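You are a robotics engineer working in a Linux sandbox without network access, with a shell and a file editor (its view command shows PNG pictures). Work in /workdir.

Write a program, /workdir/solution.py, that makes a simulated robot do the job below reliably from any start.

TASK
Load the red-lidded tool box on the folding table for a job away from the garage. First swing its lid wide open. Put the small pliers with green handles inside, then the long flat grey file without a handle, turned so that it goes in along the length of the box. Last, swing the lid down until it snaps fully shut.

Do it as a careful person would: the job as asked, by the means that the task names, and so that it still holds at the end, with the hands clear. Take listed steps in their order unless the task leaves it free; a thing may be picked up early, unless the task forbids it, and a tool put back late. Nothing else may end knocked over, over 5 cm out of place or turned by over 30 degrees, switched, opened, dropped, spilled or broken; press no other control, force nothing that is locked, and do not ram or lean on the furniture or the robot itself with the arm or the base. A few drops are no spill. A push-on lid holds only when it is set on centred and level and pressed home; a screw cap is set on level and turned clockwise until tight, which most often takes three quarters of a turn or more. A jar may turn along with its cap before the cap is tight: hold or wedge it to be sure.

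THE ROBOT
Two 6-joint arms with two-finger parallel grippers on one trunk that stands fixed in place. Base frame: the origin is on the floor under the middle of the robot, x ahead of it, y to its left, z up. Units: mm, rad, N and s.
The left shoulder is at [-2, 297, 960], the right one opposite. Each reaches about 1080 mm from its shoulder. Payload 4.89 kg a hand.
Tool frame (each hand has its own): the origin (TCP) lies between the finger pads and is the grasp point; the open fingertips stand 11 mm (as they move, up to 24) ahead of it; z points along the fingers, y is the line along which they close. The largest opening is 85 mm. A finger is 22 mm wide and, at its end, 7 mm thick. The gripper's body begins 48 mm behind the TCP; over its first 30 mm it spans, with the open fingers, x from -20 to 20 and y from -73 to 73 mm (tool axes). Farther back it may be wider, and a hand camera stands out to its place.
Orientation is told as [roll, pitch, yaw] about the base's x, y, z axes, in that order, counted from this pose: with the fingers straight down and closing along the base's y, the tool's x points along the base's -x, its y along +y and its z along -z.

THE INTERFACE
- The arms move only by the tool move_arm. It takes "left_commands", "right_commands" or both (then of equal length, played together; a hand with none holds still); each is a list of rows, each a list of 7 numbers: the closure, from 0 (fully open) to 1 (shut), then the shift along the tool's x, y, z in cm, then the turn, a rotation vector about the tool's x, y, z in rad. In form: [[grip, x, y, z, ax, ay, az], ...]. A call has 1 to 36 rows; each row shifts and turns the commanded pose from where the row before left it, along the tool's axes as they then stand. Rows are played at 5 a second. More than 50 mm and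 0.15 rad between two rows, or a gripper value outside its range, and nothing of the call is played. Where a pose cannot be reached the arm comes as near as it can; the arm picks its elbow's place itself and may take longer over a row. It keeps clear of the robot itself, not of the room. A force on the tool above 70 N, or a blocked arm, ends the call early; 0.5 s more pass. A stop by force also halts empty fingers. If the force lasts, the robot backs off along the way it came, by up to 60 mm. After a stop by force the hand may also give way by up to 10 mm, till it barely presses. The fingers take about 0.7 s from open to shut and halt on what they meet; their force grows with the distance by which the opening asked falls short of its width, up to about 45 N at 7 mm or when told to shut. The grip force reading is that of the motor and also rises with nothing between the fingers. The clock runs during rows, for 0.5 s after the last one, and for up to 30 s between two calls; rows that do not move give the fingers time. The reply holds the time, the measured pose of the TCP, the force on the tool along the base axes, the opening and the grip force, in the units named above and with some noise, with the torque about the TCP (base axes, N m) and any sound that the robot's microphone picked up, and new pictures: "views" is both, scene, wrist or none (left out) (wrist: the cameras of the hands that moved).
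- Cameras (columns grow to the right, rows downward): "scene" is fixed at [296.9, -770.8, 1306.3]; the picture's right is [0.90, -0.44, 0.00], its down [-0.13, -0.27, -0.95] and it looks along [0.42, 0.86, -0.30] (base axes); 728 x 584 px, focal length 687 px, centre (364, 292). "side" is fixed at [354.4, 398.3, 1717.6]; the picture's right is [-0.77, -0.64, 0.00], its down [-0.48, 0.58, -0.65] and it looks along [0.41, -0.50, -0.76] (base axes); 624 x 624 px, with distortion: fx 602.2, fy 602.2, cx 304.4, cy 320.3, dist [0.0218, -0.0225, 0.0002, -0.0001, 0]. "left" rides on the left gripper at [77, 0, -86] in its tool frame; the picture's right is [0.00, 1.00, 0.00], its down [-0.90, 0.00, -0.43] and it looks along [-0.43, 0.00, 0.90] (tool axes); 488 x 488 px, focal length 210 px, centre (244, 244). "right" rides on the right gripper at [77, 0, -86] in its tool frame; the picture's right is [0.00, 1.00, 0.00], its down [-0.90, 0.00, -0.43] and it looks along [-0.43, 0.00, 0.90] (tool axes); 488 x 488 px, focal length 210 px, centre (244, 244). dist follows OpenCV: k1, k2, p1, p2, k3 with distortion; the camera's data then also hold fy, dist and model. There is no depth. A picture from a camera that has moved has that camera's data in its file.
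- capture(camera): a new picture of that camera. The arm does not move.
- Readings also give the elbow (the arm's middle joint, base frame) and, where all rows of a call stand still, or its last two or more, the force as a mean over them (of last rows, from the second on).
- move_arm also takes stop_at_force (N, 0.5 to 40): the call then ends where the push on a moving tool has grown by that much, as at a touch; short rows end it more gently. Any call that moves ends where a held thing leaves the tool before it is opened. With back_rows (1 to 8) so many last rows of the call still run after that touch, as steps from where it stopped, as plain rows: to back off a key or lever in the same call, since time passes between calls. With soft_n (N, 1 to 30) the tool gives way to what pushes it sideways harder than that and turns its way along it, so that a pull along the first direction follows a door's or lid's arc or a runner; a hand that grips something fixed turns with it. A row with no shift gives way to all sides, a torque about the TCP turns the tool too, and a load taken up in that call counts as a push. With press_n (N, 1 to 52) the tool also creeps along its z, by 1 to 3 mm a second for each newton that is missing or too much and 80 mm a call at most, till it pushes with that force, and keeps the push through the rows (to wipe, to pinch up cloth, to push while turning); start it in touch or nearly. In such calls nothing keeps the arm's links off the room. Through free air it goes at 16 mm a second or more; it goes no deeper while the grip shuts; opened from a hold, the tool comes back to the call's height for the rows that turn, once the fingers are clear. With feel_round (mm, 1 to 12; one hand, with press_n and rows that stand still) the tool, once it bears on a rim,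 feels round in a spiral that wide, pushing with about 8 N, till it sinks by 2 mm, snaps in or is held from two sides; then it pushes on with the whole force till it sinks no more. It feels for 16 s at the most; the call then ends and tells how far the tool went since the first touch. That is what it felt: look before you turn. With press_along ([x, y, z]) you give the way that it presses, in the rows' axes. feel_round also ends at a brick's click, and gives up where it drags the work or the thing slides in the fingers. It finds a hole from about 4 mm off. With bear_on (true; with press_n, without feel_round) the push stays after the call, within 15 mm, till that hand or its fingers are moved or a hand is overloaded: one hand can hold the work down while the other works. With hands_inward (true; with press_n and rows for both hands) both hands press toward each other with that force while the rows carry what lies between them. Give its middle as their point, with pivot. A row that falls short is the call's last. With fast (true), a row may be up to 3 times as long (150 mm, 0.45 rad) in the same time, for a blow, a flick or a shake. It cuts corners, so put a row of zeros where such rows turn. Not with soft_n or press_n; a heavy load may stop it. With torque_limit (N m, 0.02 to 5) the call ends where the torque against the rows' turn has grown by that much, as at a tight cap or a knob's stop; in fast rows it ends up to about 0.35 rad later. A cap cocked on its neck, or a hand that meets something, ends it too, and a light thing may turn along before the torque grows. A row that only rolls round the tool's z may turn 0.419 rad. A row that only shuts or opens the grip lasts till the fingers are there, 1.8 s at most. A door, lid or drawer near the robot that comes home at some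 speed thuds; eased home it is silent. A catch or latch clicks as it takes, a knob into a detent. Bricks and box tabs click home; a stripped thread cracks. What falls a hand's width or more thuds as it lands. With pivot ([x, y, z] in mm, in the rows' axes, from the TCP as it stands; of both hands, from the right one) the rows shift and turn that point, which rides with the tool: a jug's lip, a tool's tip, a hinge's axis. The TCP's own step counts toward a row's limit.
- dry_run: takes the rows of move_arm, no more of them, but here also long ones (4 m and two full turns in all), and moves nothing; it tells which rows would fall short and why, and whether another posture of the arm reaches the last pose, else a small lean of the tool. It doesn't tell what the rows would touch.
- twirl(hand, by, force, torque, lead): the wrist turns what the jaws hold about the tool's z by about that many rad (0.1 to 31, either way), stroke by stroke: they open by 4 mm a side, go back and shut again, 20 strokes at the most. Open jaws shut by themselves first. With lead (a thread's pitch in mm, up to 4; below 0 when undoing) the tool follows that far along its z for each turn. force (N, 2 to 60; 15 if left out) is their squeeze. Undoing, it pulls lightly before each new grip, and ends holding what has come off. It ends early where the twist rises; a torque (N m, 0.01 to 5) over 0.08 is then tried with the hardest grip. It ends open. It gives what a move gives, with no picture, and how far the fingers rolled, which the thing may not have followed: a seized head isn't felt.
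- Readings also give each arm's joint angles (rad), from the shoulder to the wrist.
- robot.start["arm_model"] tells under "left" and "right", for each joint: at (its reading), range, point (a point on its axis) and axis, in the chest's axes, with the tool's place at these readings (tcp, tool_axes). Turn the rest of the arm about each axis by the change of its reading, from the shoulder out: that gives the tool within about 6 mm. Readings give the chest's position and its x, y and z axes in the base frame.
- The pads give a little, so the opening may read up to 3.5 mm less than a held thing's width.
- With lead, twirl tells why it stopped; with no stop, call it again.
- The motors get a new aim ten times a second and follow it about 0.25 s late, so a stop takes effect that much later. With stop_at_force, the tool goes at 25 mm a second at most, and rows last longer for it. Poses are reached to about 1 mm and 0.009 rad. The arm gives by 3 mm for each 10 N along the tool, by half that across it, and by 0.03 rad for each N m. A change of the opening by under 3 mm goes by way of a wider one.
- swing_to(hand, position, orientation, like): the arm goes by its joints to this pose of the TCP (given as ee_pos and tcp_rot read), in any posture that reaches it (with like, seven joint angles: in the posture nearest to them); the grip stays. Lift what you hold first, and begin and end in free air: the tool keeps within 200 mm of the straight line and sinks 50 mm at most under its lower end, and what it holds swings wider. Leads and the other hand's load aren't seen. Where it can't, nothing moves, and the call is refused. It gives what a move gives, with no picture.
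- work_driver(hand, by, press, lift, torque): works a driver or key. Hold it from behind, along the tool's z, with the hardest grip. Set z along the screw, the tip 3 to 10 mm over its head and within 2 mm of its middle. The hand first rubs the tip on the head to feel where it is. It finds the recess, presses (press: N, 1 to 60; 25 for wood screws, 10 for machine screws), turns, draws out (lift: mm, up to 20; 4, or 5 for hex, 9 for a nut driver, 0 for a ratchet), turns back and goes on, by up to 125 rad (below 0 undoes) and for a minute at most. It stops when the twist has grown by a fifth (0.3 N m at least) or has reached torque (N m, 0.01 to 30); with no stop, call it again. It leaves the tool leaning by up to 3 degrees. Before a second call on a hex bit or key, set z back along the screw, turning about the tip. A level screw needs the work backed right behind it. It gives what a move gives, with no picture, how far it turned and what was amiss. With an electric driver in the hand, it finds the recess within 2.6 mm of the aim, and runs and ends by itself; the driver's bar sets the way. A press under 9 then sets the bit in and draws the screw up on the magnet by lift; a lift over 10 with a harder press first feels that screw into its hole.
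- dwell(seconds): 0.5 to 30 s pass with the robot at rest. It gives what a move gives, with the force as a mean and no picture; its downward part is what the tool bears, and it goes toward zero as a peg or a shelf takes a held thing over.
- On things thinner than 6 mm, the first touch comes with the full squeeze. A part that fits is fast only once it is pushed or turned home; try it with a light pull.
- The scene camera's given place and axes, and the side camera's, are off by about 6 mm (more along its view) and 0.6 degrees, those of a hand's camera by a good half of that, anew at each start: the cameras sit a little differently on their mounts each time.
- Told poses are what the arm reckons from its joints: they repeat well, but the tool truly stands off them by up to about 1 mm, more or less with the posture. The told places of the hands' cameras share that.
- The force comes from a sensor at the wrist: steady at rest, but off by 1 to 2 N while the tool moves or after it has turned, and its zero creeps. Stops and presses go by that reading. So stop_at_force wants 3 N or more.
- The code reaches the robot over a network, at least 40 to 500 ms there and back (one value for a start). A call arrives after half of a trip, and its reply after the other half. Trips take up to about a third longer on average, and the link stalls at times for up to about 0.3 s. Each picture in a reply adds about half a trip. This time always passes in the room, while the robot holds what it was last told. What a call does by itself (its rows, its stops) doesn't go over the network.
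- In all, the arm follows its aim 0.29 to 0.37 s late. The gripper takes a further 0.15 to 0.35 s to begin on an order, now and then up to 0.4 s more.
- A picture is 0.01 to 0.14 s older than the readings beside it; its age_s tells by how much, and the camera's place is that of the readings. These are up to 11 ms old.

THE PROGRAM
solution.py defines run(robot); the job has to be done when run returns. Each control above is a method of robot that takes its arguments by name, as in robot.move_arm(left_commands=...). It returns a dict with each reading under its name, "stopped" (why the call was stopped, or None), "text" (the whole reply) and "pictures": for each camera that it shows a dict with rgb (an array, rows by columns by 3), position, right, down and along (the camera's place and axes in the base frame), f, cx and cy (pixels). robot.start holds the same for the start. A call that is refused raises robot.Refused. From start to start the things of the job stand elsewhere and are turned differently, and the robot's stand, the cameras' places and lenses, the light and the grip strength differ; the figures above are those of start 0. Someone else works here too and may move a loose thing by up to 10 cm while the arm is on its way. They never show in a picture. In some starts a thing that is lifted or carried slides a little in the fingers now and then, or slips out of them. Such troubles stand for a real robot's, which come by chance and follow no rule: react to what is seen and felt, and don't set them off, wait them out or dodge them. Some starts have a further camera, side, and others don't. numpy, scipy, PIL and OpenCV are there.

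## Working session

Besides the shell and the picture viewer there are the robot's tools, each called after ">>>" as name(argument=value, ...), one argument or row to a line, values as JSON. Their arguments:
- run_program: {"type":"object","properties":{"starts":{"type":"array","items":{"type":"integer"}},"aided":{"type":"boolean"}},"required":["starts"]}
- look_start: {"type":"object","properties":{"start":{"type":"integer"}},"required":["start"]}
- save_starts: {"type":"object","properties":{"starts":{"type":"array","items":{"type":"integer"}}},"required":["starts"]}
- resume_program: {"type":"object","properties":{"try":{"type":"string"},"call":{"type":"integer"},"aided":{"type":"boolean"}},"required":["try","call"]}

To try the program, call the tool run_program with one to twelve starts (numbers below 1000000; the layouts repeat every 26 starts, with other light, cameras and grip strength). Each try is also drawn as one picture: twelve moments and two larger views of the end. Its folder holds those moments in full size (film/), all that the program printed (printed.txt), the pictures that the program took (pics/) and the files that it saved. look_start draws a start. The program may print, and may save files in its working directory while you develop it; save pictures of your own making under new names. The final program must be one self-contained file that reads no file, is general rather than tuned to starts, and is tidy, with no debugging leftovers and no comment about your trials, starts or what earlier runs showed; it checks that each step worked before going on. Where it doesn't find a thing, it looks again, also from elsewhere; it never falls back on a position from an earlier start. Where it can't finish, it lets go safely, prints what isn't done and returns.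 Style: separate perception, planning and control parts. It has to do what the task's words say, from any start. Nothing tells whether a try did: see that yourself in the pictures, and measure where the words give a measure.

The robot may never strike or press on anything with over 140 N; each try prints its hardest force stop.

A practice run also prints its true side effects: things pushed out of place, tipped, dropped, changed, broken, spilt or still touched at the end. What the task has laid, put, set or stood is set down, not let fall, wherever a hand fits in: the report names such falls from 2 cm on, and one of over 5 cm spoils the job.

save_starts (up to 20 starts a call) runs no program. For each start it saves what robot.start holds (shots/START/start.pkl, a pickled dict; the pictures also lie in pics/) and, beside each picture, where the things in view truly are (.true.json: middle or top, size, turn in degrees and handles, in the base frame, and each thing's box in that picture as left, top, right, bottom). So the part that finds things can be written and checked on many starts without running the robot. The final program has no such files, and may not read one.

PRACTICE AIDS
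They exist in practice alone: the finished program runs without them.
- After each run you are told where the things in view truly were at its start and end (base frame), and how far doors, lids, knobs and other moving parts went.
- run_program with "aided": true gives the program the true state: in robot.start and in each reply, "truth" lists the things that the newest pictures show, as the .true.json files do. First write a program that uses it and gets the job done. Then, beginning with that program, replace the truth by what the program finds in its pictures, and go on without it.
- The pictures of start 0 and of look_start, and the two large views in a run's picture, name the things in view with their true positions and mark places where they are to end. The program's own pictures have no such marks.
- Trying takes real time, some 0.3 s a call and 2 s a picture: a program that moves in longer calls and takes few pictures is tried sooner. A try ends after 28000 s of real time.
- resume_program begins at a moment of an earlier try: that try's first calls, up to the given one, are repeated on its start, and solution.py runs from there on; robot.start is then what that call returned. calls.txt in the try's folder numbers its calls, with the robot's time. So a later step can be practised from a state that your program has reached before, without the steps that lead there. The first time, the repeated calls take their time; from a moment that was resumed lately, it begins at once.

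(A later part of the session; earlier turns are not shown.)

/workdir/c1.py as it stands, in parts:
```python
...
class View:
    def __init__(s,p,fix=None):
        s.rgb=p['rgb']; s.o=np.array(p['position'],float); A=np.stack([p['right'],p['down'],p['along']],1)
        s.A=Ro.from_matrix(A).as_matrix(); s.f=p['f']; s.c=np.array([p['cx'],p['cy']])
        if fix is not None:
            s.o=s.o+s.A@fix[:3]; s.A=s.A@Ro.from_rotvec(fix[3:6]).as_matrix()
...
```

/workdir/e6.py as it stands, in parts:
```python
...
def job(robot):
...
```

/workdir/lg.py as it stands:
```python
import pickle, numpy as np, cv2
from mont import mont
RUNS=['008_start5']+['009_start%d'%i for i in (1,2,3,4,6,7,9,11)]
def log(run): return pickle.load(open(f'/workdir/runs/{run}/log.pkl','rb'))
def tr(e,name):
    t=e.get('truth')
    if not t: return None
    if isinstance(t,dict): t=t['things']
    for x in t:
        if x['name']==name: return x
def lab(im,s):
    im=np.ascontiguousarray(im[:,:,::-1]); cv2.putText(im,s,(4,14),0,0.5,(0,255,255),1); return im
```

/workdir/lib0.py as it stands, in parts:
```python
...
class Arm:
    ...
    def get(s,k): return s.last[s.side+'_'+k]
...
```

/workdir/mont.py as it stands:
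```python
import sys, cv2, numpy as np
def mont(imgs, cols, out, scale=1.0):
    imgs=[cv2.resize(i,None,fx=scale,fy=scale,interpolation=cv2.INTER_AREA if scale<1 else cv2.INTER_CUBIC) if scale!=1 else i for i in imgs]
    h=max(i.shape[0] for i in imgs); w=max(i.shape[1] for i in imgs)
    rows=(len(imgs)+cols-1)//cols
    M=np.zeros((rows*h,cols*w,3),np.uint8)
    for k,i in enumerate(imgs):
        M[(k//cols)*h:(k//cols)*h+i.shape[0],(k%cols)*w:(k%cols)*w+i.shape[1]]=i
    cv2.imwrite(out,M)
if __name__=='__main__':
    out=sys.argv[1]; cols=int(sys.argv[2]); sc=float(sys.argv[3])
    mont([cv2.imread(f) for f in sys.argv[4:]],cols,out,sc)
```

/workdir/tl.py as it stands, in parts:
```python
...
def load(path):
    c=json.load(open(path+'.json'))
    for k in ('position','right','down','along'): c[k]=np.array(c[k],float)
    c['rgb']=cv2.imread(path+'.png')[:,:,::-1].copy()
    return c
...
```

View /workdir/v/a.png

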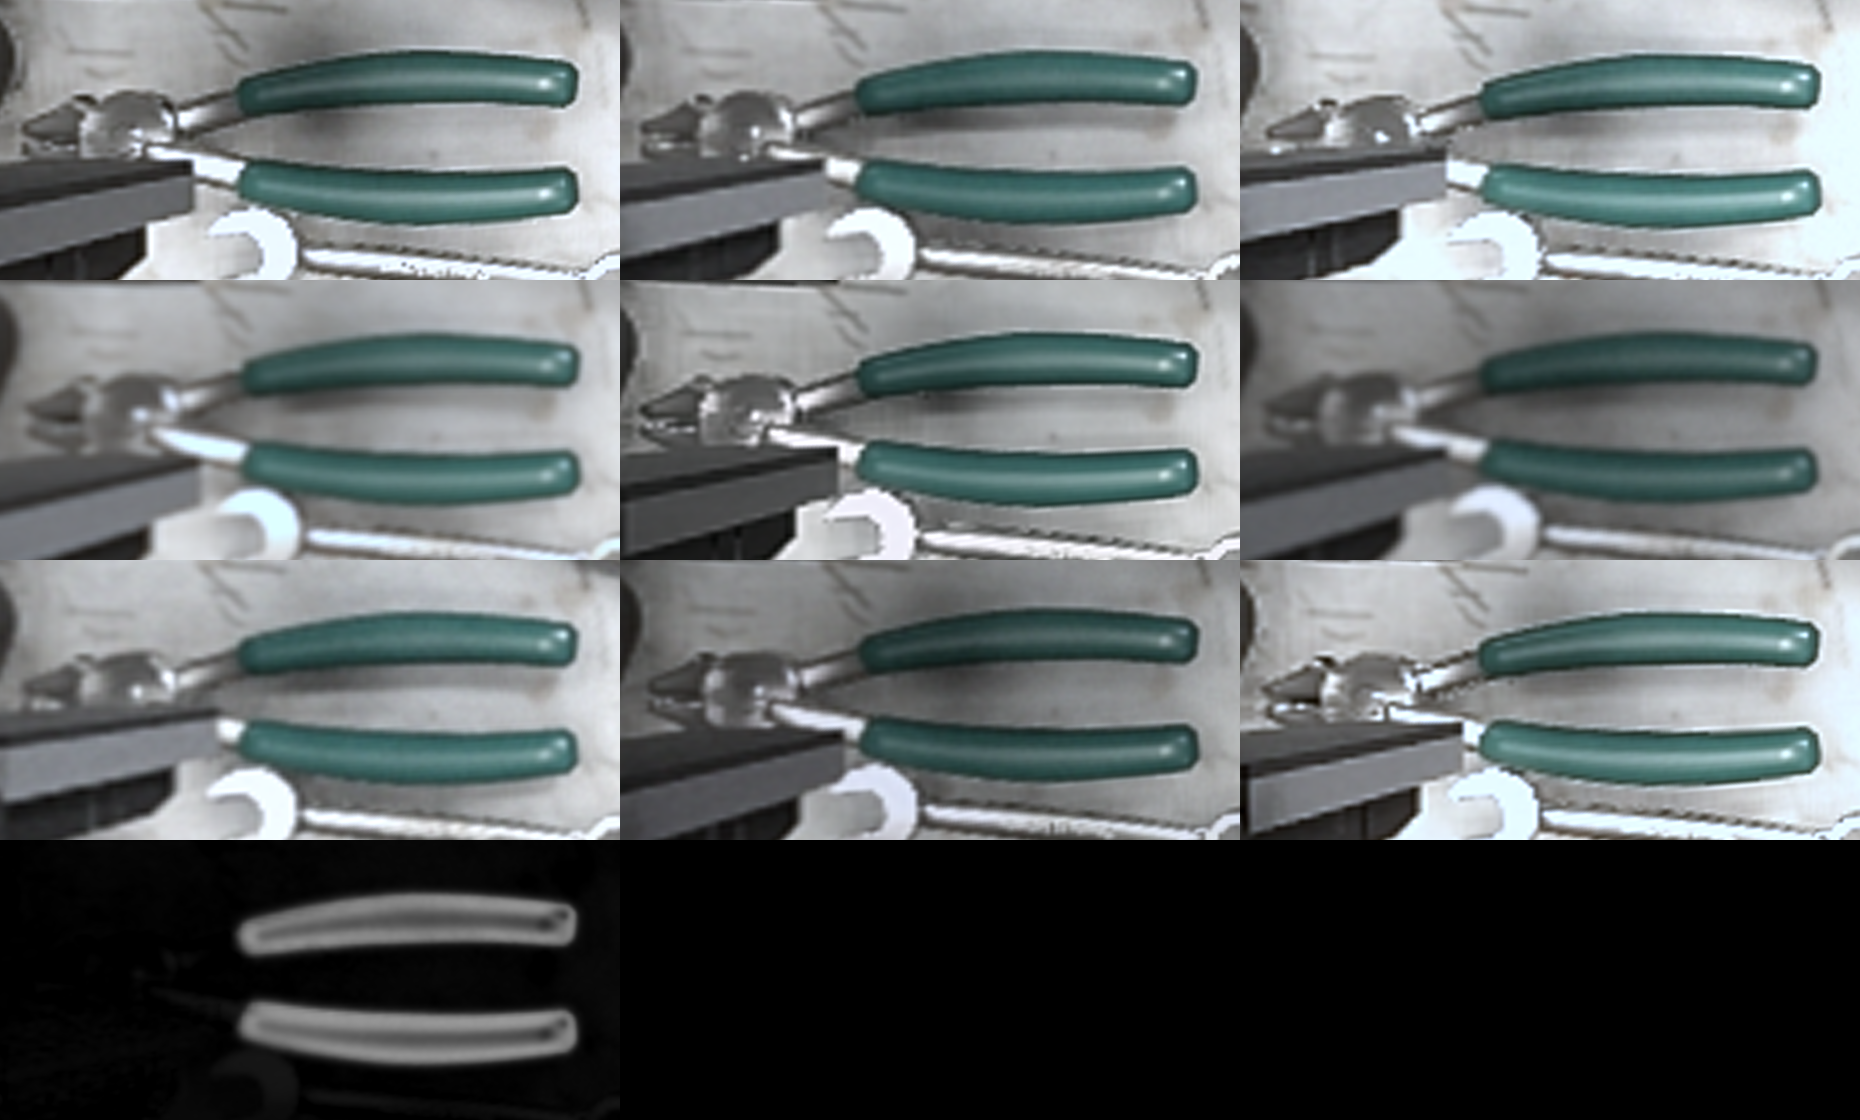

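```bash
cd /workdir && cat > src/1_models.py <<'E'
"""Load the tool box: swing its lid open, put in the pliers and then the file, and shut it.

Units are mm, N and degrees. Points are in the robot's base frame unless said otherwise.
The file has five parts: models of the things, perception, planning, control and the job.
"""
import itertools
from dataclasses import dataclass, replace
from functools import cached_property, lru_cache

import cv2
import numpy as np
from scipy.optimize import least_squares
from scipy.spatial import cKDTree
from scipy.spatial.transform import Rotation


# ======================================================================================
# Models: geometry, the hand, the box and the two tools
# ======================================================================================

UP = np.array([0.0, 0.0, 1.0])
FULL_OPENING = 85.0


def turn(rotation_vector):
    """The rotation matrix of a rotation vector in rad."""
    return cv2.Rodrigues(np.asarray(rotation_vector, float))[0]


def about(axis, degrees):
    """The rotation matrix of a turn about "x", "y" or "z"."""
    return turn(np.radians(degrees) * np.eye(3)["xyz".index(axis)])


def wrap(degrees):
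    return (degrees + 180.0) % 360.0 - 180.0


def grid(xs, ys, zs):
    return np.array(list(itertools.product(xs, ys, zs)), float)


def between(low, high, step):
    return np.linspace(low, high, max(2, int(np.ceil(abs(high - low) / step)) + 1))


def tool_axes(heading=0.0, pitch=0.0, roll=0.0):
    """Fingers down, with the camera behind them; a pitch leans them toward the heading."""
    return about("z", heading) @ about("y", -pitch) @ about("x", roll) @ np.diag([-1.0, 1.0, -1.0])


@dataclass(frozen=True)
class Pose:
    position: np.ndarray
    axes: np.ndarray

    def to_base(self, points):
        return np.asarray(points, float) @ self.axes.T + self.position

    def to_local(self, points):
        return (np.asarray(points, float) - self.position) @ self.axes

    def shifted(self, shift):
        return Pose(self.position + shift, self.axes)


def tip_reach(opening):
    """How far the fingertips stand ahead of the TCP: they swing forward as they close."""
    sine = 0.656 - (FULL_OPENING - opening) / 114.3
    return 11.0 + 53.8 * (np.sqrt(1.0 - sine ** 2) - 0.755)


@lru_cache(maxsize=None)
def hand_shell(opening):
    """Points on the outside of a hand and its camera, in the tool's frame."""
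    tip, half = tip_reach(opening), opening / 2.0
    knuckle = 68.0 + 0.2 * max(opening - 55.0, 0.0)
    # Each section is z, least x, greatest x and half the width in y.
    gripper = [(tip, -11, 11, half + 8), (tip - 36, -11, 11, half + 17), (tip - 50, -20, 20, half + 32),
               (-68, -20, 20, knuckle), (-88, -20, 20, knuckle), (-96, -38, 38, 42), (-240, -40, 40, 42)]
    camera = [(-79, 66, 99, 14), (-116, 38, 99, 14)]
    socket = [(-79, -56, -35, 14), (-121, -56, -35, 14)]
    points = []
    for part in (gripper, camera, socket):
        for first, second in zip(part, part[1:]):
            for share in between(0.0, 1.0, 8.0 / abs(second[0] - first[0])):
                z, low, high, side = (1.0 - share) * np.array(first) + share * np.array(second)
                points += [grid((low, high), between(-side, side, 16), [z]),
                           grid(between(low, high, 16), (-side, side), [z])]
    return np.concatenate(points)


def rounded_outline(half_x, half_y, radius, z):
    """Points round a rectangle with round corners."""
    x, y = half_x - radius, half_y - radius
    arc = np.radians(np.linspace(0.0, 90.0, 5))
    quarter = np.concatenate([grid([half_x], between(0, y, 30), [z]), grid(between(0, x, 30), [half_y], [z]),
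                              np.stack([x + radius * np.cos(arc), y + radius * np.sin(arc), np.full(5, z)], 1)])
    return np.concatenate([quarter * (sx, sy, 1) for sx in (-1, 1) for sy in (-1, 1)])


def block_distance(points, half_sizes):
    """The signed distance of points from a block about the origin."""
    excess = np.abs(points) - half_sizes
    return np.linalg.norm(np.maximum(excess, 0.0), axis=-1) + np.minimum(excess.max(-1), 0.0)


@dataclass(frozen=True)
class Box:
    """The tool box. Its frame lies on the table under its middle, x to the hinge, y along it."""
    x: float
    y: float
    table: float
    yaw: float
    lid: float

    HALF = np.array([104.0, 200.0])
    RIM = 124.0
    FLOOR = 5.0
    WALL = 3.0
    TAPER = 8.0
    LATCH_PLATES = 8.0
    HINGE = np.array([105.5, 0.0, 125.0])
    LID_STOP = 105.0
    # In the lid's frame, which lies on the hinge and has the box's axes when the lid is shut:
    LID_MIDDLE = np.array([-106.8, 0.0, 28.0])
    LID_HALF = np.array([103.9, 199.2, 28.0])
    LID_SECTIONS = ((0.3, 0.0), (41.0, 1.5), (46.7, 2.6), (51.7, 6.0), (55.1, 11.0), (56.2, 16.7))
    LID_CORNER = 15.4
    TAB = np.array([-215.0, 0.0, 5.3])
    TAB_WIDTH = 70.0

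    @cached_property
    def frame(self):
        return Pose(np.array([self.x, self.y, self.table]), about("z", self.yaw))

    @cached_property
    def lid_frame(self):
        return Pose(self.frame.to_base(self.HINGE), self.frame.axes @ about("y", self.lid))

    @property
    def numbers(self):
        return np.array([self.x, self.y, self.table, self.yaw, self.lid])

    @staticmethod
    @lru_cache(maxsize=None)
    def lid_shell():
        """Points on the outside of the lid, in its frame."""
        sections = [rounded_outline(*(Box.LID_HALF[:2] - inset), max(Box.LID_CORNER - inset, 1.0), height)
                    for height, inset in Box.LID_SECTIONS]
        return np.concatenate(sections) + Box.LID_MIDDLE * (1, 0, 0)

    def holds(self, point):
        """Whether a point lies over the box's floor."""
        return bool(block_distance(self.frame.to_local(point)[:2], self.HALF) < 0.0)

    def clearance(self, points, inside):
        """The least distance of points from the walls and the lid; below zero past a wall."""
        local = self.frame.to_local(points)
        height = local[..., 2]
        taper = self.TAPER * np.clip(1.0 - height / self.RIM, 0.0, 1.0)
        outward = block_distance(local[..., :2], self.HALF - taper[..., None])
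        if inside:
            beside = -outward - self.WALL
        else:
            plates = (local[..., 0] < 0.0) & (np.abs(np.abs(local[..., 1]) - 122.0) < 45.0)
            beside = outward - self.LATCH_PLATES * plates
        walls = np.where(height > self.RIM, np.hypot(np.maximum(beside, 0.0), height - self.RIM), beside)
        lid = block_distance(self.lid_frame.to_local(points) - self.LID_MIDDLE, self.LID_HALF)
        return float(min(walls.min(), lid.min()))


@dataclass(frozen=True)
class Hold:
    """A place where the fingers can close across a tool, and the way that it runs there."""
    point: np.ndarray
    direction: float
    cost: float


@dataclass(frozen=True)
class Tool:
    """A tool that lies flat on a level surface, with its frame on that surface."""
    x: float
    y: float
    level: float
    yaw: float

    @cached_property
    def frame(self):
        return Pose(np.array([self.x, self.y, self.level]), about("z", self.yaw))

    @property
    def middle(self):
        return self.body.mean(0)

    def shifted(self, shift):
        return replace(self, x=self.x + shift[0], y=self.y + shift[1])


@dataclass(frozen=True)
class Pliers(Tool):
    """Their frame lies under the joint, with x toward the ends of the handles."""
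    spread: float = 0.0

    NAME = "pliers"
    THICKNESS = 12.0
    WIDTH = 12.3
    OPENING = 22.0
    LEANS = ((0, 0), (0, 8), (0, -8), (0, 15), (0, -15), (15, 0), (-15, 0))
    MAX_SPREAD = 28.0
    SLEEVE = np.array([(28, 11.0), (36, 11.8), (44, 13.0), (56, 14.4), (68, 15.0), (80, 15.0), (92, 14.6), (106, 13.7)])

    @classmethod
    def on_handles(cls, along, across, spread):
        """Plan positions on both handles, as [..., handle, point, xy], for one or many spreads."""
        along = np.asarray(along, float)
        aside = np.interp(along, *cls.SLEEVE.T) + across
        angle = np.radians(np.asarray(spread, float) / 2.0)[..., None]
        one = np.stack([along * np.cos(angle) - aside * np.sin(angle),
                        along * np.sin(angle) + aside * np.cos(angle)], -1)
        return np.stack([one, one * (1, -1)], -3)

    @cached_property
    def body(self):
        along, across = grid(between(26, 109, 6), (-6, 0, 6), [0]).T[:2]
        plan = np.concatenate([self.on_handles(along, across, self.spread).reshape(-1, 2),
                               grid(between(-28, 26, 6), (-10, 0, 10), [0])[:, :2]])
        return self.frame.to_base(np.c_[plan, np.full(len(plan), self.THICKNESS / 2.0)])

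    def holds(self):
        for along, cost in ((66.0, 0.0), (55.0, 0.6), (80.0, 1.0)):
            for start, middle, end in self.on_handles([along - 10, along, along + 10], 0.0, self.spread):
                slant = np.degrees(np.arctan2(*(end - start)[::-1]))
                yield Hold(self.frame.to_base([*middle, 0.0]), self.yaw + slant, cost)


@dataclass(frozen=True)
class File(Tool):
    """Its frame lies under the middle of the blade. Room for the tang is left at both ends."""
    NAME = "file"
    THICKNESS = 4.0
    WIDTH = 24.4
    OPENING = 38.0
    LEANS = ((0, 0),)
    BLADE = 200.0
    TANG = 52.0

    @cached_property
    def body(self):
        end, side, z = self.BLADE / 2.0, self.WIDTH / 2.0, [self.THICKNESS / 2.0]
        tang = grid(between(end, end + self.TANG, 6), (-4, 4), z)
        return self.frame.to_base(np.concatenate([grid(between(-end, end, 6), (-side, -4, 4, side), z),
                                                  tang, tang * (-1, 1, 1)]))

    def holds(self):
        for along in (0.0, -14.0, 14.0, -28.0, 28.0):
            yield Hold(self.frame.to_base([along, 0.0, 0.0]), self.yaw, abs(along) / 14.0)
E
cat > src/2_perception.py <<'E'


# ======================================================================================
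# Perception
# ======================================================================================

def sample(image, pixels):
    """Values of an image at pixels given as [..., (column, row)]; zero outside it."""
    flat = np.clip(pixels, -1e4, 1e4).astype(np.float32).reshape(-1, 2)
    padded = np.zeros((-(-len(flat) // 1024) * 1024, 2), np.float32)
    padded[:len(flat)] = flat
    values = cv2.remap(image, padded.reshape(-1, 1024, 2), None, cv2.INTER_LINEAR)
    return values.ravel()[:len(flat)].reshape(pixels.shape[:-1])


def blur(image, sigma):
    return cv2.GaussianBlur(image, (0, 0), sigma)


class Mount:
    """How a camera truly sits: its shift and turn from the told pose, in its own axes."""
    SPREAD = np.array([2.5, 2.5, 5.0, 0.004, 0.004, 0.004])

    def __init__(self):
        self.error = np.zeros(6)
        self.brightest = None
        self.calibrated = False

    def calibrate(self, view):
        """Fit the mount to the open finger pads, which stay dark while the background changes."""
        self.brightest = view.grey if self.brightest is None else np.maximum(self.brightest, view.grey)
        half, tip = view.opening / 2.0, tip_reach(view.opening)
        edges = [((10, half + 1.5, tip - 2.5), (10, half + 5.0, tip - 2.5), (0, 0, 1), 6),
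                 ((5, half, tip), (-5, half, tip), (0, -1, 0), 8),
                 ((-11, half, tip - 7), (-11, half, tip - 30), (0, -1, 0), 12)]
        points, normals = [], []
        for mirror, (start, end, outward, count) in itertools.product(((1, -1, 1), (1, 1, 1)), edges):
            line = view.tool.to_base(np.linspace(start, end, count) * mirror)
            run = view.project(line[-1]) - view.project(line[0])
            normal = np.array([run[1], -run[0]]) / np.linalg.norm(run)
            away = view.project(line[0] + view.tool.axes @ np.multiply(outward, mirror)) - view.project(line[0])
            points.append(line)
            normals.append(np.tile(normal * np.sign(normal @ away), (count, 1)))
        points, normals = np.concatenate(points), np.concatenate(normals)
        traces = [Trace(-self.brightest, lambda error: view.project(points, error), normals, 0.5)]
        error = np.zeros(6)
        for reach in (16, 8, 4, 2, 2):
            error, agreement = pull_to_edges(error, np.zeros(6), self.SPREAD, traces, reach)
        if agreement > 0.9:
            self.error, self.calibrated = error, True


class View:
    """A picture with its camera. That of a hand also has the hand's pose and opening."""

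    def __init__(self, picture, mount=None, tool=None, opening=None):
        self.picture, self.tool, self.opening = picture, tool, opening
        self.mount = mount or Mount()
        axes = np.stack([picture[key] for key in ("right", "down", "along")], 1)
        self.told = Pose(np.asarray(picture["position"], float), Rotation.from_matrix(axes).as_matrix())
        self.focal = np.array([picture["f"], picture.get("fy", picture["f"])], float)
        self.centre = np.array([picture["cx"], picture["cy"]], float) - 0.5
        self.shape = picture["rgb"].shape[:2]

    def pose(self, error=None):
        error = self.mount.error if error is None else error
        return Pose(self.told.to_base(error[:3]), self.told.axes @ turn(error[3:]))

    def depth(self, points):
        return self.pose().to_local(points)[..., 2]

    def project(self, points, error=None):
        local = self.pose(error).to_local(points)
        flat = local[..., :2] / np.maximum(local[..., 2:], 1e-3)
        if self.picture.get("dist") is not None:
            k1, k2, _, _, k3 = self.picture["dist"]
            square = np.minimum((flat ** 2).sum(-1, keepdims=True), 1.0)
            flat = flat * (1.0 + square * (k1 + square * (k2 + square * k3)))
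        return flat * self.focal + self.centre

    def rays(self, pixels):
        flat = (np.asarray(pixels, float) - self.centre) / self.focal
        return np.concatenate([flat, np.ones_like(flat[..., :1])], -1) @ self.pose().axes.T

    def on_level(self, pixels, z):
        """Where the rays through pixels meet a level plane; far away where they do not."""
        origin, rays = self.pose().position, self.rays(pixels)
        return origin + rays * (z - origin[2]) / np.minimum(rays[..., 2:], -1e-3)

    @cached_property
    def colours(self):
        """The red, green and blue planes, with the colour cast taken out."""
        rgb = self.picture["rgb"][..., :3].astype(np.float32)
        high, low = rgb.max(2), rgb.min(2)
        plain = rgb[(high > 50) & (high < 250) & (high - low < 0.35 * high)]
        if len(plain) > 500:
            cast = np.median(plain / plain.mean(1, keepdims=True), 0)
            rgb = np.minimum(rgb / cast, 255.0 / cast.max())
        return cv2.split(rgb)

    @cached_property
    def grey(self):
        return self.picture["rgb"][..., :3].astype(np.float32).mean(2)

    @cached_property
    def shade(self):
        """Brightness on a scale where a contrast is the same in light and in shadow."""
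        return np.log(self.grey + 12.0)

    @cached_property
    def redness(self):
        red, green, blue = self.colours
        return red - green - np.abs(green - blue)

    @cached_property
    def is_red(self):
        return np.clip((blur(self.redness, 1.0) / blur(self.colours[0] + 20.0, 1.0) - 0.10) / 0.12, 0.0, 1.0)

    @cached_property
    def is_teal(self):
        red, green, blue = (blur(plane, 0.7) for plane in self.colours)
        tealness = np.minimum(green, blue + 6.0) - red - np.maximum(blue - green, 0.0)
        return np.clip((tealness / (green + 20.0) - 0.05) / 0.10, 0.0, 1.0)

    @cached_property
    def is_busy(self):
        """High at edges and on the speckled floor, low on the bare table."""
        smooth = blur(self.shade, 0.7)
        slope = np.hypot(cv2.Sobel(smooth, -1, 1, 0), cv2.Sobel(smooth, -1, 0, 1)) / 8.0
        return np.clip((slope - 0.02) / 0.05, 0.0, 1.0)

    @cached_property
    def uncovered(self):
        """One where the camera's own hand is not in the way."""
        rows, columns = np.indices(self.shape)
        free = (np.minimum(rows, columns) > 1) & (rows < self.shape[0] - 2) & (columns < self.shape[1] - 2)
        if self.tool is not None:
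            half, tip = self.opening / 2.0, tip_reach(self.opening)
            margin = 3.0 if self.mount.calibrated else 9.0
            for side in (-1, 1):
                outer, inner, palm = self.project(self.tool.to_base(
                    [(10, side * (half + 8), tip - 2), (-11, side * half, tip), (20, 0, -46)]))
                skyline = outer[1] - margin + 0.42 * np.maximum(side * (columns - outer[0]), 0.0)
                free &= ((rows < skyline) | (side * (columns - inner[0]) < -margin)) & (rows < palm[1] - 20.0)
        return free.astype(np.float32)

    def cover(self, points):
        """One where the convex hull of points lies in the picture."""
        mask = np.zeros(self.shape, np.float32)
        ahead = points[self.depth(points) > 5.0]
        if len(ahead) > 2:
            cv2.fillConvexPoly(mask, cv2.convexHull(np.round(self.project(ahead)).astype(np.int32)), 1.0)
        return mask

    def surface(self, box, inside):
        """One where the picture shows the box's floor (inside) or the level round the box."""
        def ring(grow, height):
            return box.frame.to_base(rounded_outline(*(box.HALF + grow), 12.0, height))

        if inside:
            shown = self.cover(ring(-box.WALL, box.RIM)) * self.cover(ring(-box.TAPER - box.WALL, box.FLOOR))
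        else:
            shown = 1.0 - self.cover(np.concatenate([ring(2.0, box.RIM), ring(-box.TAPER, 0.0)]))
        return self.uncovered * shown * (1.0 - self.cover(box.lid_frame.to_base(box.lid_shell())))


# ---- fitting ---------------------------------------------------------------------------

@dataclass
class Trace:
    """Points on a model's outline in an image whose values fall along their normals."""
    image: np.ndarray
    locate: object
    normals: np.ndarray
    noise: float


def steepest_fall(image, pixels, normals, reach):
    """How far along its normal from each pixel the image falls fastest, and by how much."""
    steps = np.arange(-reach - 1.0, reach + 1.01, 0.25)
    profile = sample(image, pixels[:, None] + steps[:, None] * normals[:, None])
    fall, steps = profile[:, :-8] - profile[:, 8:], steps[4:-4]
    strength = fall.max(1)
    weight = np.maximum(fall - 0.6 * strength[:, None], 0.0) * (np.abs(steps - steps[fall.argmax(1), None]) < 2.0)
    return (weight * steps).sum(1) / (weight.sum(1) + 1e-9), strength


def pull_to_edges(numbers, prior, spread, traces, reach):
    """Fit a model's numbers to the edges within reach. Also gives the share of points that agree."""
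    targets = []
    for trace in traces:
        pixels = trace.locate(numbers)
        offset, strength = steepest_fall(trace.image, pixels, trace.normals, reach)
        targets.append(((pixels * trace.normals).sum(1) + offset, strength > 12.0))

    def misses(trial):
        return [((trace.locate(trial) * trace.normals).sum(1) - target)[found]
                for trace, (target, found) in zip(traces, targets)]

    def residuals(trial):
        scale = reach / 4.0
        tempered = [np.sign(miss) * scale * np.sqrt(np.log1p((miss / scale) ** 2)) / trace.noise
                    for trace, miss in zip(traces, misses(trial))]
        return np.concatenate(tempered + [(trial - prior) / spread])

    numbers = least_squares(residuals, numbers, x_scale=spread, max_nfev=20).x
    agreeing = sum((np.abs(miss) < 2.0 * trace.noise).sum() for trace, miss in zip(traces, misses(numbers)))
    return numbers, agreeing / max(sum(len(trace.normals) for trace in traces), 1)


def climb(score, start, spread, rounds=8, count=150):
    """The numbers near start with the best score, by a cross-entropy search, and that score."""
    random = np.random.default_rng(0)
    best, spread = np.asarray(start, float), np.asarray(spread, float)
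    for _ in range(rounds):
        trials = np.vstack([best, best + spread * random.standard_normal((count, len(best)))])
        elite = trials[np.argsort(-score(trials))[:count // 10]]
        best, spread = elite.mean(0), 0.3 * spread + 0.7 * elite.std(0)
    return best, float(score(best[None])[0])


def blobs(mask, least_area, most):
    """The pixels of the largest patches of a mask."""
    _, labels, stats, _ = cv2.connectedComponentsWithStats(mask.astype(np.uint8))
    areas = stats[1:, cv2.CC_STAT_AREA]
    return [np.argwhere(labels == index + 1)[:, ::-1] for index in np.argsort(-areas)[:most]
            if areas[index] >= least_area]


# ---- the box ---------------------------------------------------------------------------

def lid_overlap(views, trials):
    """For each set of box numbers, how well the lid covers red and is ringed by other colours."""
    inner = grid(np.linspace(-88, 88, 5), np.linspace(-184, 184, 9), [0.0]) + Box.LID_MIDDLE
    ring = np.concatenate([rounded_outline(*(Box.LID_HALF[:2] + gap), 20.0, 0.0)[::3] for gap in (22, 48)])
    model = np.concatenate([inner, ring + Box.LID_MIDDLE])
    weights = np.r_[np.full(len(inner), 0.5 / len(inner)), np.full(len(ring), -0.5 / len(ring))]
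    points = np.array([Box(*numbers).lid_frame.to_base(model) for numbers in trials])
    return sum(sample((2.0 * view.is_red - 1.0) * view.uncovered, view.project(points)) @ weights for view in views)


def lid_trace(view, box):
    """The lid's silhouette in a view, less the tab, the latch plates and what the hand covers."""
    shell = Box.lid_shell()
    shell = shell[view.depth(box.lid_frame.to_base(shell)) > 20.0]
    if len(shell) < 3:
        return None
    pixels = view.project(box.lid_frame.to_base(shell))
    hull = cv2.convexHull(pixels.astype(np.float32), returnPoints=False)[:, 0]
    points, normals = [], []
    for first, second in zip(hull, np.roll(hull, -1)):
        run = pixels[second] - pixels[first]
        count = int(min(np.linalg.norm(run) / 5.0 + 0.6, 100))
        points += [shell[first] + (shell[second] - shell[first]) * (k + 0.5) / count for k in range(count)]
        normals += [np.array([run[1], -run[0]]) / np.linalg.norm(run)] * count
    if not points:
        return None
    points, normals = np.array(points), np.array(normals)
    aside = np.abs(points[:, 1])
    fittings = (points[:, 0] < -200.0) & (points[:, 2] < 30.0) & ((aside < 42.0) | (np.abs(aside - 112.0) < 32.0))
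    keep = ~fittings & (sample(view.uncovered, view.project(box.lid_frame.to_base(points))) > 0.99)
    if not keep.any():
        return None
    return Trace(view.redness, lambda numbers: view.project(Box(*numbers).lid_frame.to_base(points[keep])),
                 normals[keep], 0.7 if view.mount.calibrated else 4.0)


def fit_box(views, guess, spread):
    """The box whose lid best fits the red outline, and the share of the outline that agrees."""
    numbers, agreement = guess.numbers, 0.0
    for reach in (20, 12, 6, 3, 2):
        traces = [trace for trace in (lid_trace(view, Box(*numbers)) for view in views) if trace]
        if sum(len(trace.normals) for trace in traces) < 30:
            return guess, 0.0
        numbers, agreement = pull_to_edges(numbers, guess.numbers, np.asarray(spread, float), traces, reach)
    return Box(*numbers), agreement


def find_box(views):
    """Search the views for the shut box, facing the robot and within its reach."""
    seeds = []
    for view in views:
        for patch in blobs(view.is_red * view.uncovered > 0.5, 400, 3):
            spots = view.pose().position + view.rays(patch.mean(0)) * np.arange(200.0, 2200.0, 25.0)[:, None]
            seeds += [(x, y, z - Box.HINGE[2] - Box.LID_MIDDLE[2], yaw, 0.0)
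                      for x, y, z in spots if 350 < x < 1200 and abs(y) < 800 and 550 < z < 1200
                      for yaw in range(-60, 61, 20)]
    if not seeds:
        return None
    seed = seeds[int(np.argmax(lid_overlap(views, seeds)))]
    numbers, overlap = climb(lambda trials: lid_overlap(views, trials), seed, (35, 35, 25, 10, 0))
    return fit_box(views, Box(*numbers), (25, 25, 25, 8, 0.01))[0] if overlap > 0.5 else None


def find_box_again(views, last):
    """Search the table round the box's last place, with the lid shut, open or in between."""
    def score(trials):
        return lid_overlap(views, trials)

    found = [climb(score, replace(last, lid=lid).numbers, (50, 50, 0, 10, 8)) for lid in (0.0, 50.0, Box.LID_STOP)]
    return Box(*max(found, key=lambda result: result[1])[0])


# ---- the tools -------------------------------------------------------------------------

def find_pliers(view, box, inside, near, radius):
    """The pliers within radius of a point, by their two green sleeves, and how sure that is."""
    level = box.table + (box.FLOOR if inside else 0.0)
    height = level + Pliers.THICKNESS / 2.0 + 1.0
    surface = view.surface(box, inside)
    on_sleeve = grid(between(29, 105, 6), (-3.5, 0.0, 3.5), [0])
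    beside = np.concatenate([grid(between(29, 105, 6), (-8.5, 8.5), [0]), grid((15, 20, 114, 119), (-2, 2), [0])])
    along, across = np.concatenate([on_sleeve, beside]).T[:2]
    weights = np.r_[np.full(len(on_sleeve), 0.25 / len(on_sleeve)), np.full(len(beside), -0.25 / len(beside))]
    field = (2.0 * view.is_teal - 1.0) * surface

    def read(image, trials):
        plan = Pliers.on_handles(along, across, np.clip(trials[:, 3], -2.0, Pliers.MAX_SPREAD + 2.0))
        spots = (plan[..., 0] + 1j * plan[..., 1] - 66.0) * np.exp(1j * np.radians(trials[:, 2, None, None]))
        spots += trials[:, 0, None, None] + 1j * trials[:, 1, None, None]
        return sample(image, view.project(np.stack([spots.real, spots.imag, np.full(spots.shape, height)], -1)))

    def score(trials):
        return (read(field, trials) @ weights).sum(1)

    found = []
    for patch in blobs(view.is_teal * surface > 0.5, 15, 6):
        spots = view.on_level(patch, height)[:, :2]
        middle = spots.mean(0)
        if np.linalg.norm(middle - near[:2]) > radius:
            continue
        axis = np.linalg.eigh(np.cov(spots.T))[1][:, 1]
        for way in (axis, -axis):
            yaw, normal = np.degrees(np.arctan2(way[1], way[0])), np.array([-way[1], way[0]])
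            seeds = np.array([(*(middle - side * normal * (14.0 + 0.58 * spread) - slide * way),
                               yaw - side * (2.0 + spread / 2.0), spread)
                              for side in (-1, 0, 1) for spread in range(0, 29, 4) for slide in (-25, -12, 0, 12, 25)])
            found.append(climb(score, seeds[int(np.argmax(score(seeds)))], (3, 3, 4, 3), rounds=12))
    if not found:
        return None, 0.0
    numbers, match = max(found, key=lambda result: result[1])
    shown = float(read(surface, numbers[None]).mean())
    joint = numbers[:2] - 66.0 * about("z", numbers[2])[:2, 0]
    pliers = Pliers(*joint, level, wrap(numbers[2]), float(np.clip(numbers[3], 0.0, Pliers.MAX_SPREAD)))
    return pliers, match / max(shown, 0.4)


def scan_for_blade(view, surface, level, centre, radius, step, yaws, signs):
    """The best match of a flat strip of the blade's size, darker (+1) or lighter (-1) than its ground."""
    count = int((radius + 0.6 * File.BLADE) / step)
    offsets = step * np.arange(-count, count + 1)
    xs, ys = np.meshgrid(centre[0] + offsets, centre[1] + offsets)
    pixels = view.project(np.stack([xs, ys, np.full(xs.shape, level + File.THICKNESS)], -1))
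    sheet = np.dstack([sample(view.shade, pixels), sample(surface, pixels)])
    too_far = np.hypot(*np.meshgrid(offsets, offsets)) > radius
    inner, outer = round((File.WIDTH / 2.0 - 2.2) / step), round((File.WIDTH / 2.0 + 1.8) / step)
    reach = np.abs(np.arange(-round(130 / step), round(130 / step) + 1)) * step
    blade = (reach <= File.BLADE / 2.0).astype(np.float32)[None] / (reach <= File.BLADE / 2.0).sum()
    beyond = (reach > File.BLADE / 2.0).astype(np.float32)[None] * blade.max()
    best = (-1.0, None)
    for yaw in yaws:
        warp = cv2.getRotationMatrix2D((count, count), float(yaw), 1.0)
        shade, shown = cv2.split(cv2.blur(cv2.warpAffine(sheet, warp, xs.shape), (2 * round(5 / step) + 1, 1)))
        shown = ((np.roll(shown, outer, 0) > 0.99) & (np.roll(shown, -outer, 0) > 0.99)).astype(np.float32)
        steps = [np.roll(shade, side * outer, 0) - np.roll(shade, side * inner, 0) for side in (-1, 1)]
        contrast = np.max([np.minimum(sign * steps[0], sign * steps[1]) for sign in signs], 0)
        evidence = shown * np.maximum(contrast, 0.0) / (np.abs(contrast) + 0.04)
        match = cv2.filter2D(evidence, -1, blade - beyond) / np.maximum(cv2.filter2D(shown, -1, blade), 0.7)
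        match[too_far] = -1.0
        _, top, _, spot = cv2.minMaxLoc(match)
        if top > best[0]:
            shift = about("z", yaw)[:2, :2] @ ((np.array(spot) - count) * step)
            best = (top, File(*(centre[:2] + shift), level, float(yaw)))
    return best[::-1]


def find_file(view, box, inside, near, radius):
    """The file within radius of a point, by the long edges of its blade, and how sure that is."""
    level = box.table + (box.FLOOR if inside else 0.0)
    surface, signs = view.surface(box, inside), (1, -1) if inside else (1,)
    rough, _ = scan_for_blade(view, surface, level, near, radius, 2.0, np.arange(0.0, 180.0, 1.5), signs)
    yaws = rough.yaw + np.arange(-1.5, 1.51, 0.3)
    return scan_for_blade(view, surface, level, rough.frame.position, 14.0, 0.5, yaws, signs)


FINDERS = {Pliers: (find_pliers, 0.55), File: (find_file, 0.45)}


def find_tool(kind, views, box, inside, near, radius):
    """The tool of that kind in the first of the views that shows it surely, or None."""
    finder, least = FINDERS[kind]
    for view in views:
        tool, sureness = finder(view, box, inside, near, radius)
        if sureness > least:
            return tool
    return None


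class Clutter:
    """What a view tells of the table: 0 where it is bare, 1 on other things and off its edge."""
    UNSEEN = 0.25

    def __init__(self, view, box, tool):
        self.view, self.level = view, tool.level
        surface = view.surface(box, box.holds(tool.middle))
        self.image = view.is_busy * surface + self.UNSEEN * (1.0 - surface)
        self.own = cKDTree(tool.body[:, :2])

    def at(self, points):
        """The mean over points, those on the tool itself counting as bare."""
        pixels = self.view.project(np.c_[points[:, :2], np.full(len(points), self.level + 2.0)])
        values = sample(self.image - self.UNSEEN, pixels) + self.UNSEEN
        return float(np.mean(values * (self.own.query(points[:, :2])[0] > 5.0)))
E
cat > build.sh <<'E'
#!/bin/bash
cd /workdir && cat src/[1-5]_*.py > sol.py
E
chmod +x build.sh && ./build.sh && cat > t3.py <<'E'
import time, glob, json
from sol import *
from lg import *
def tool(r,side): return Pose(np.array(r[side+'_ee_pos'],float),Rotation.from_euler('xyz',r[side+'_tcp_rot']).as_matrix()@np.diag([-1.,1,-1]))
def mkview(r,name,mounts,cal=True):
    if name in('left','right'):
        v=View(r['pictures'][name],mounts[name],tool(r,name),r[name+'_opening'])
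        if cal and v.opening>84: mounts[name].calibrate(v)
        return v
    return View(r['pictures'][name])
def tbox(b,l): return np.array([(b['centre'][0]+l['pivot'][0]-105.5)/2,(b['centre'][1]+l['pivot'][1])/2,740,b['yaw']+90,l['now']])
def shot(i):
    s=pickle.load(open(f'shots/{i}/start.pkl','rb')); T={}
    for f in glob.glob(f'shots/{i}/pics/*.true.json'):
        for t in json.load(open(f))['things']: T[t['name']]=t
    return s,T
if __name__=='__main__':
  for i in range(26):
    s,T=shot(i); M={'left':Mount(),'right':Mount()}
    t=time.time(); V=[mkview(s,n,M) for n in s['pictures']]
    b=find_box(V); tb=tbox(T['tool box'],T['tool box lid'])
    b2=find_box([v for v,n in zip(V,s['pictures']) if n!='side'])
    print(i,len(V),M['left'].calibrated,M['right'].calibrated,None if b is None else np.round(b.numbers-tb,1),None if b2 is None else np.round(b2.numbers-tb,1),round(time.time()-t,1))
E
python3 t3.py
```

```text
0 4 False False [-7.5  6.6 -1.   0.   0. ] [ 76.9 104.  -91.3   0.3   0. ] 2.2
1 4 False False [ 1.4 -1.8  3.  -0.1  0. ] [ 3.7 -0.9  2.3  0.3 -0. ] 1.9
2 4 False True [ 1.8  0.5 -1.6 -0.2  0. ] [ 1.7  0.6 -1.7 -0.2  0. ] 1.8
3 4 False False [-3.8 -0.7  3.6  0.2 -0. ] [ 7.8 -0.6 -0.7 -0.6 -0. ] 1.9
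4 4 False False [  3.4 -18.3   5.7  -0.5  -0. ] [ -3.4 -20.8   9.4  -0.3   0. ] 2.1
5 4 False False [-5.  -0.1  1.6  0.2  0. ] [-12.9  -5.6  -1.1  -0.9   0. ] 1.9
6 4 True False [  9.8 -14.5  -8.7  -0.4  -0. ] [  9.  -13.6  -8.   -0.3  -0. ] 1.9
7 4 False True [-6.2  2.7  7.   0.3  0. ] [-5.7  2.7  6.6  0.3  0. ] 1.9
8 4 False True [-1.6 -0.3  8.2  0.2 -0. ] [-1.6 -0.   8.5  0.3 -0. ] 2.0
9 4 False True [ 5.4  0.6  1.4 -0.  -0. ] [ 5.5  0.6  1.5 -0.   0. ] 1.8
10 4 False False [-3.6 -2.  -0.1 -0.1  0. ] [-7.8  8.1 -7.2  0.4  0. ] 2.2
11 4 True True [ 4.2  1.9  0.2 -0.  -0. ] [ 3.9  2.1  0.1  0.1 -0. ] 1.7
12 4 False False [-5.4 10.5  5.4  0.2 -0. ] [-3.  20.2 -3.3 -0.   0. ] 1.8
13 4 False True [ 1.5 -0.1  2.2 -0.5 -0. ] [ 1.8 -0.   1.7 -0.4 -0. ] 2.0
14 4 False True [ 3.4  0.1 -0.4  0.   0. ] [ 72.7 -29.2 -99.2  -0.1   0. ] 1.7
15 4 False True [ 9.5 -1.6 -4.3 -0.5  0. ] [ 9.3 -1.4 -3.9 -0.6  0. ] 2.5
16 4 False True [ 1.6  0.  -2.6 -0.1  0. ] [ 3.4 -0.5 -4.5 -0.3 -0. ] 2.1
17 4 False False [ 0.9  2.8 -5.9  0.3  0. ] [  9.1  -8.1 -14.8  -0.1   0. ] 1.9
18 4 False False [ 1.9 -1.5  4.5 -0.1  0. ] [ 83.4  72.6 -73.8  -0.1   0. ] 2.3
19 4 False True [-8.7  3.1 16.1 -0.3  0. ] [-9.3  3.2 16.5 -0.3  0. ] 2.1
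20 4 False True [ 2.8  1.1  4.5 -0.1  0. ] [ 17.5  -3.4 -17.3   0.1  -0. ] 1.9
21 4 False False [ 0.1  8.1 -3.8  0.1  0. ] [ 4.5 -5.7 -3.5 -0.1 -0. ] 1.9
22 4 False False [-14.2   9.3  10.6  -0.    0. ] [-14.9   9.2  10.6   0.2   0. ] 1.7
23 4 True True [ 7.8 -8.9 -6.9  0.4  0. ] [ 7.4 -8.4 -6.6  0.4  0. ] 2.1
24 4 False True [ 3.2 -0.5 -1.6 -0.2  0. ] [ 3.3 -0.3 -1.7  0.   0. ] 2.0
25 4 True False [ 6.  -8.8 -5.1 -0.3 -0. ] [ 6.2 -8.9 -5.4 -0.3 -0. ] 1.7
```

```bash
cd /workdir && cat > t4.py <<'E'
from t3 import *
np.set_printoptions(suppress=True,linewidth=200)
for run in RUNS:
    i=int(run.split('start')[1]); s,T=shot(i); M={'left':Mount(),'right':Mount()}; L=log(run)
    V=[mkview(s,n,M) for n in s['pictures'] if n!='side']; tb=tbox(T['tool box'],T['tool box lid'])
    E=lambda tag:[e for e in L if e['tag']==tag]
    A=mkview(E('calR')[0],'right',M); c1=M['right'].calibrated
    b=find_box(V+[A]); out=[np.round(b.numbers-tb,1)[:4]]
    B=mkview(E('calR')[3],'right',M)
    b,q=fit_box([A,B],b,(15,15,15,5,.01)); out+=[np.round(b.numbers-tb,1)[:4],round(q,2)]
    C=mkview(E('pre')[0],'right',M)
    b,q=fit_box([B,C],b,(5,5,5,3,.01)); out+=[np.round(b.numbers-tb,1)[:4],round(q,2)]
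    print(run,c1,M['right'].calibrated,np.round(M['right'].error[:3],1),*out)
    D=mkview(E('away')[0],'right',M); O=mkview(E('open')[0],'right',M); tb=tbox(tr(E('open')[0],'tool box'),tr(E('open')[0],'tool box lid'))
    b2=find_box_again([D,O],b); b3,q=fit_box([D,O],b2,(20,20,.01,5,10)); b4,q4=fit_box([D,O],replace(b3,lid=105),(20,20,.3,5,.01))
    tab=lambda b:b.lid_frame.to_base(Box.TAB)
    print('      open',np.round(b2.numbers-tb,1),np.round(b3.numbers-tb,1),round(q,2),np.round(b4.numbers-tb,1),round(q4,2),np.round(tab(b4)-tab(Box(*tb)),1))
E
python3 t4.py
```

```text
008_start5 True True [ 1.8  1.7 -3.8] [2.6 0.7 0.1 0.1] [1.7 0.8 0.8 0. ] 0.77 [ 0.4 -0.5  0.8  0.3] 0.45
      open [-18.4  -1.6   0.8   0.7   4.3] [ 2.2 -1.   0.8  0.2 -0.4] 0.94 [ 1.8 -0.9  1.3  0.2 -0. ] 0.92 [ 1.8 -0.2  1.3]
009_start1 True True [-0.2  1.8  5.1] [ 1.7  3.  -0.1 -0. ] [0.8 2.4 0.4 0.1] 0.86 [0.3 1.7 0.7 0.2] 0.54
      open [-15.9   8.7   0.7  -0.9   2.2] [ 1.4  3.4  0.7 -0.1 -0.2] 0.85 [ 1.1  3.9  0.6 -0.2 -0. ] 0.88 [1.1 3.4 0.6]
009_start2 True True [ 2.4  2.9 -2. ] [ 1.   0.5 -1.2 -0. ] [ 0.8 -0.1 -0.5  0.1] 0.89 [ 0.3 -0.6 -0.3  0.1] 0.48
      open [-24.7   7.7  -0.3  -1.2   7.4] [-0.8  1.8 -0.3 -0.4 -0.2] 0.8 [-1.   2.3  0.4 -0.4 -0. ] 0.83 [-1.   1.   0.4]
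009_start3 True True [1.3 2.9 2.1] [ 1.6 -0.1 -0.2  0.2] [ 1.1 -0.4 -0.1  0.1] 0.79 [ 1.  -0.8 -0.1  0.2] 0.44
      open [-20.1   9.   -0.1  -1.2   4.6] [ 1.   2.  -0.1 -0.3 -0.2] 0.86 [ 0.7  1.6  0.2 -0.2 -0. ] 0.87 [0.7 1.  0.2]
009_start4 False True [ 2.  -1.3 -2.4] [ -0.  -19.6   7.5  -0.3] [0.7 0.6 0.  0.1] 0.87 [ 0.8  0.2 -0.2  0.2] 0.49
      open [-18.3  -0.8  -0.2  -0.5   1.6] [-0.2  1.5 -0.2 -0.4 -0.2] 0.86 [-0.5  1.6  0.3 -0.4 -0. ] 0.86 [-0.5  0.4  0.3]
009_start6 True True [ 0.6  0.1 -3.4] [ 2.2 -1.1 -0.6  0.1] [ 1.5 -0.9  0.3 -0.1] 0.78 [ 0.5 -1.6  0.3  0.1] 0.45
      open [-15.6   5.6   0.3  -1.1   2.2] [ 1.6  2.8  0.3 -0.7 -0.4] 0.86 [ 1.   1.9  0.9 -0.6 -0. ] 0.85 [1.  0.2 0.9]
009_start7 True True [-3.5 -2.3 -3.2] [ 2.6 -0.3 -0.7  0. ] [ 1.8 -0.9  0.1 -0. ] 0.86 [ 0.5 -1.   0.8  0. ] 0.54
      open [-11.2   0.7   0.8  -0.4   0.6] [ 0.2 -0.6  0.8 -0.3  0. ] 0.82 [ 0.3 -0.7  0.4 -0.3 -0. ] 0.87 [ 0.3 -1.4  0.4]
009_start9 True True [-2.  -2.6  4.9] [4.1 0.9 1.4 0.2] [2.8 0.5 1.4 0.3] 0.75 [ 0.5 -0.4  2.1 -0. ] 0.48
      open [-16.1   7.3   2.1  -1.3   2.2] [ 2.4 -0.4  2.1 -0.1 -0.5] 0.77 [ 1.6 -0.4  1.8 -0.1 -0. ] 0.81 [ 1.6 -0.6  1.8]
009_start11 True True [ 0.2 -1.1 -7. ] [ 2.4  1.6 -0.2  0. ] [1.6 1.1 0.1 0.1] 0.89 [0.8 0.1 0.4 0.5] 0.46
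      open [-10.    1.5   0.4   0.    0.5] [ 1.  -0.1  0.4  0.2 -0.1] 0.88 [ 0.8 -0.   0.7  0.1 -0. ] 0.88 [0.8 0.4 0.7]
```

```bash
cd /workdir && python3 - <<'E'
s=open('src/2_perception.py').read()
s=s.replace("lambda error: view.project(points, error), normals, 0.5)]","lambda error: view.project(points, error), normals, 1.0)]")
s=s.replace("(np.abs(miss) < 2.0 * trace.noise)","(np.abs(miss) < trace.noise)")
s=s.replace("0.7 if view.mount.calibrated else 4.0","2.0 if view.mount.calibrated else 8.0")
open('src/2_perception.py','w').write(s)
s=open('t4.py').read()
s=s.replace("fit_box([B,C],b,(5,5,5,3,.01))","fit_box([C],b,(4,4,4,1,.01))").replace("b4,q4=fit_box([D,O],replace(b3,lid=105),(20,20,.3,5,.01))","b4,q4=fit_box([D,O],replace(b3,lid=105),(20,20,.3,5,.01)); b5,q5=fit_box([D],b4,(2,2,1,.5,.01))").replace("np.round(tab(b4)-tab(Box(*tb)),1))","np.round(tab(b4)-tab(Box(*tb)),1),np.round(tab(b5)-tab(Box(*tb)),1),round(q5,2))").replace("np.round(b2.numbers-tb,1),","")
open('t4.py','w').write(s)
E
./build.sh; python3 t4.py
```

```text
008_start5 True True [ 1.8  1.7 -3.8] [2.6 0.6 0.1 0.1] [ 1.7  0.7  0.7 -0. ] 0.79 [-0.6 -0.3 -3.5  0.1] 0.48
      open [ 4.  -1.2 -3.5  0.2 -1.5] 0.93 [ 3.9  2.5 -3.3  0.2 -0. ] 0.75 [ 3.9  3.2 -3.3] [ 2.6  1.3 -0.6] 0.74
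009_start1 True True [-0.1  1.8  5.1] [ 1.6  2.6 -0.1 -0.1] [ 0.8  2.3  0.2 -0. ] 0.87 [-0.2  1.1  0.   0.5] 0.45
      open [ 1.6  4.8  0.  -0.3 -0.3] 0.93 [ 1.   4.9  0.2 -0.3 -0. ] 0.92 [1.  3.9 0.2] [1.  4.2 0.3] 0.9
009_start2 True True [ 2.3  2.9 -2. ] [ 0.8  0.6 -1.3 -0. ] [ 0.8  0.1 -0.6  0.1] 0.89 [-0.2 -1.1 -1.8  0.4] 0.32
      open [-1.   1.7 -1.8 -0.3 -0.3] 0.85 [-1.6  1.5 -1.6 -0.3 -0. ] 0.82 [-1.6  0.6 -1.6] [-1.2  0.7  0.1] 0.89
009_start3 False True [1.3 2.9 2.1] [-3.8 -4.6  5.5 -0.4] [ 1.1 -0.3 -0.2  0.1] 0.79 [ 0.3 -2.3 -1.7  0.8] 0.37
      open [ 2.4  2.9 -1.7 -0.4 -0.9] 0.86 [ 0.3  0.8 -1.4 -0.  -0. ] 0.89 [ 0.3  0.7 -1.4] [ 0.5  1.  -0.5] 0.87
009_start4 False True [ 2.  -1.2 -2.5] [ -0.2 -19.6   7.6  -0.4] [ 0.5  1.1 -0.  -0.1] 0.86 [ 0.1 -0.4 -1.   0.6] 0.33
      open [-0.1  2.2 -1.  -0.5 -0.4] 0.93 [-0.7  3.1 -0.6 -0.6 -0. ] 0.89 [-0.7  1.4 -0.6] [-0.7  1.3  0.2] 0.93
009_start6 True True [ 0.5  0.2 -3.4] [ 2.  -1.2 -0.5 -0. ] [ 1.6 -0.8  0.2 -0.2] 0.79 [ 0.1 -2.2 -0.9  0.5] 0.35
      open [ 1.9  2.8 -0.9 -0.7 -0.7] 0.92 [ 0.8  5.3 -0.6 -1.1 -0. ] 0.87 [ 0.7  2.  -0.6] [0.7 1.8 0.4] 0.88
009_start7 True True [-3.4 -2.2 -3.2] [ 2.4 -0.6 -0.6  0. ] [ 1.8 -1.1  0.  -0. ] 0.86 [ 0.1 -2.4 -1.   0.5] 0.38
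      open [ 0.9 -0.8 -1.  -0.3 -0.5] 0.91 [ 0.5 -0.7 -0.5 -0.3 -0. ] 0.91 [ 0.5 -1.5 -0.5] [ 0.3 -1.4  0.1] 0.9
009_start9 True True [-2.  -2.6  4.9] [3.9 0.8 1.4 0.1] [2.8 0.5 1.4 0.3] 0.76 [ 0.4 -1.7  0.7  0.6] 0.35
      open [ 2.2  0.9  0.7 -0.3 -0.6] 0.89 [ 1.3  1.1  1.  -0.3 -0. ] 0.88 [1.3 0.2 1. ] [1.3 0.4 1.2] 0.83
009_start11 True True [ 0.2 -1.  -7. ] [ 2.3  1.5 -0.4  0.1] [ 1.6  0.9 -0.   0.1] 0.9 [-0.2  0.1 -5.1  0.1] 0.51
      open [ 3.4 -0.8 -5.1  0.2 -1.7] 0.9 [ 3.3  3.2 -5.1  0.2 -0. ] 0.81 [ 3.3  3.9 -5.1] [ 2.5  2.8 -3.3] 0.56
```

```bash
cd /workdir && cat > t5.py <<'E'
from t3 import *
ims=[]
for run in ['008_start5','009_start11','009_start3']:
    i=int(run.split('start')[1]); s,T=shot(i); M={'left':Mount(),'right':Mount()}; L=log(run)
    tb=tbox(T['tool box'],T['tool box lid'])
    E=lambda tag:[e for e in L if e['tag']==tag]
    for e in E('calR'): mkview(e,'right',M)
    for C in (mkview(E('pre')[0],'right',M),):
        t=lid_trace(C,Box(*tb)); px=t.locate(tb); S=3.8
        im=cv2.resize(C.picture['rgb'][190:300,:,::-1],None,fx=S,fy=S,interpolation=cv2.INTER_CUBIC)
        for p,n in zip((px-[0,190]+.5)*S,t.normals): cv2.line(im,tuple(int(u) for u in p),tuple(int(u) for u in p+n*6),(0,255,0),1)
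        ims.append(im)
mont(ims,1,'v/a.png')
E
python3 t5.py
```

```text
(no output)
```

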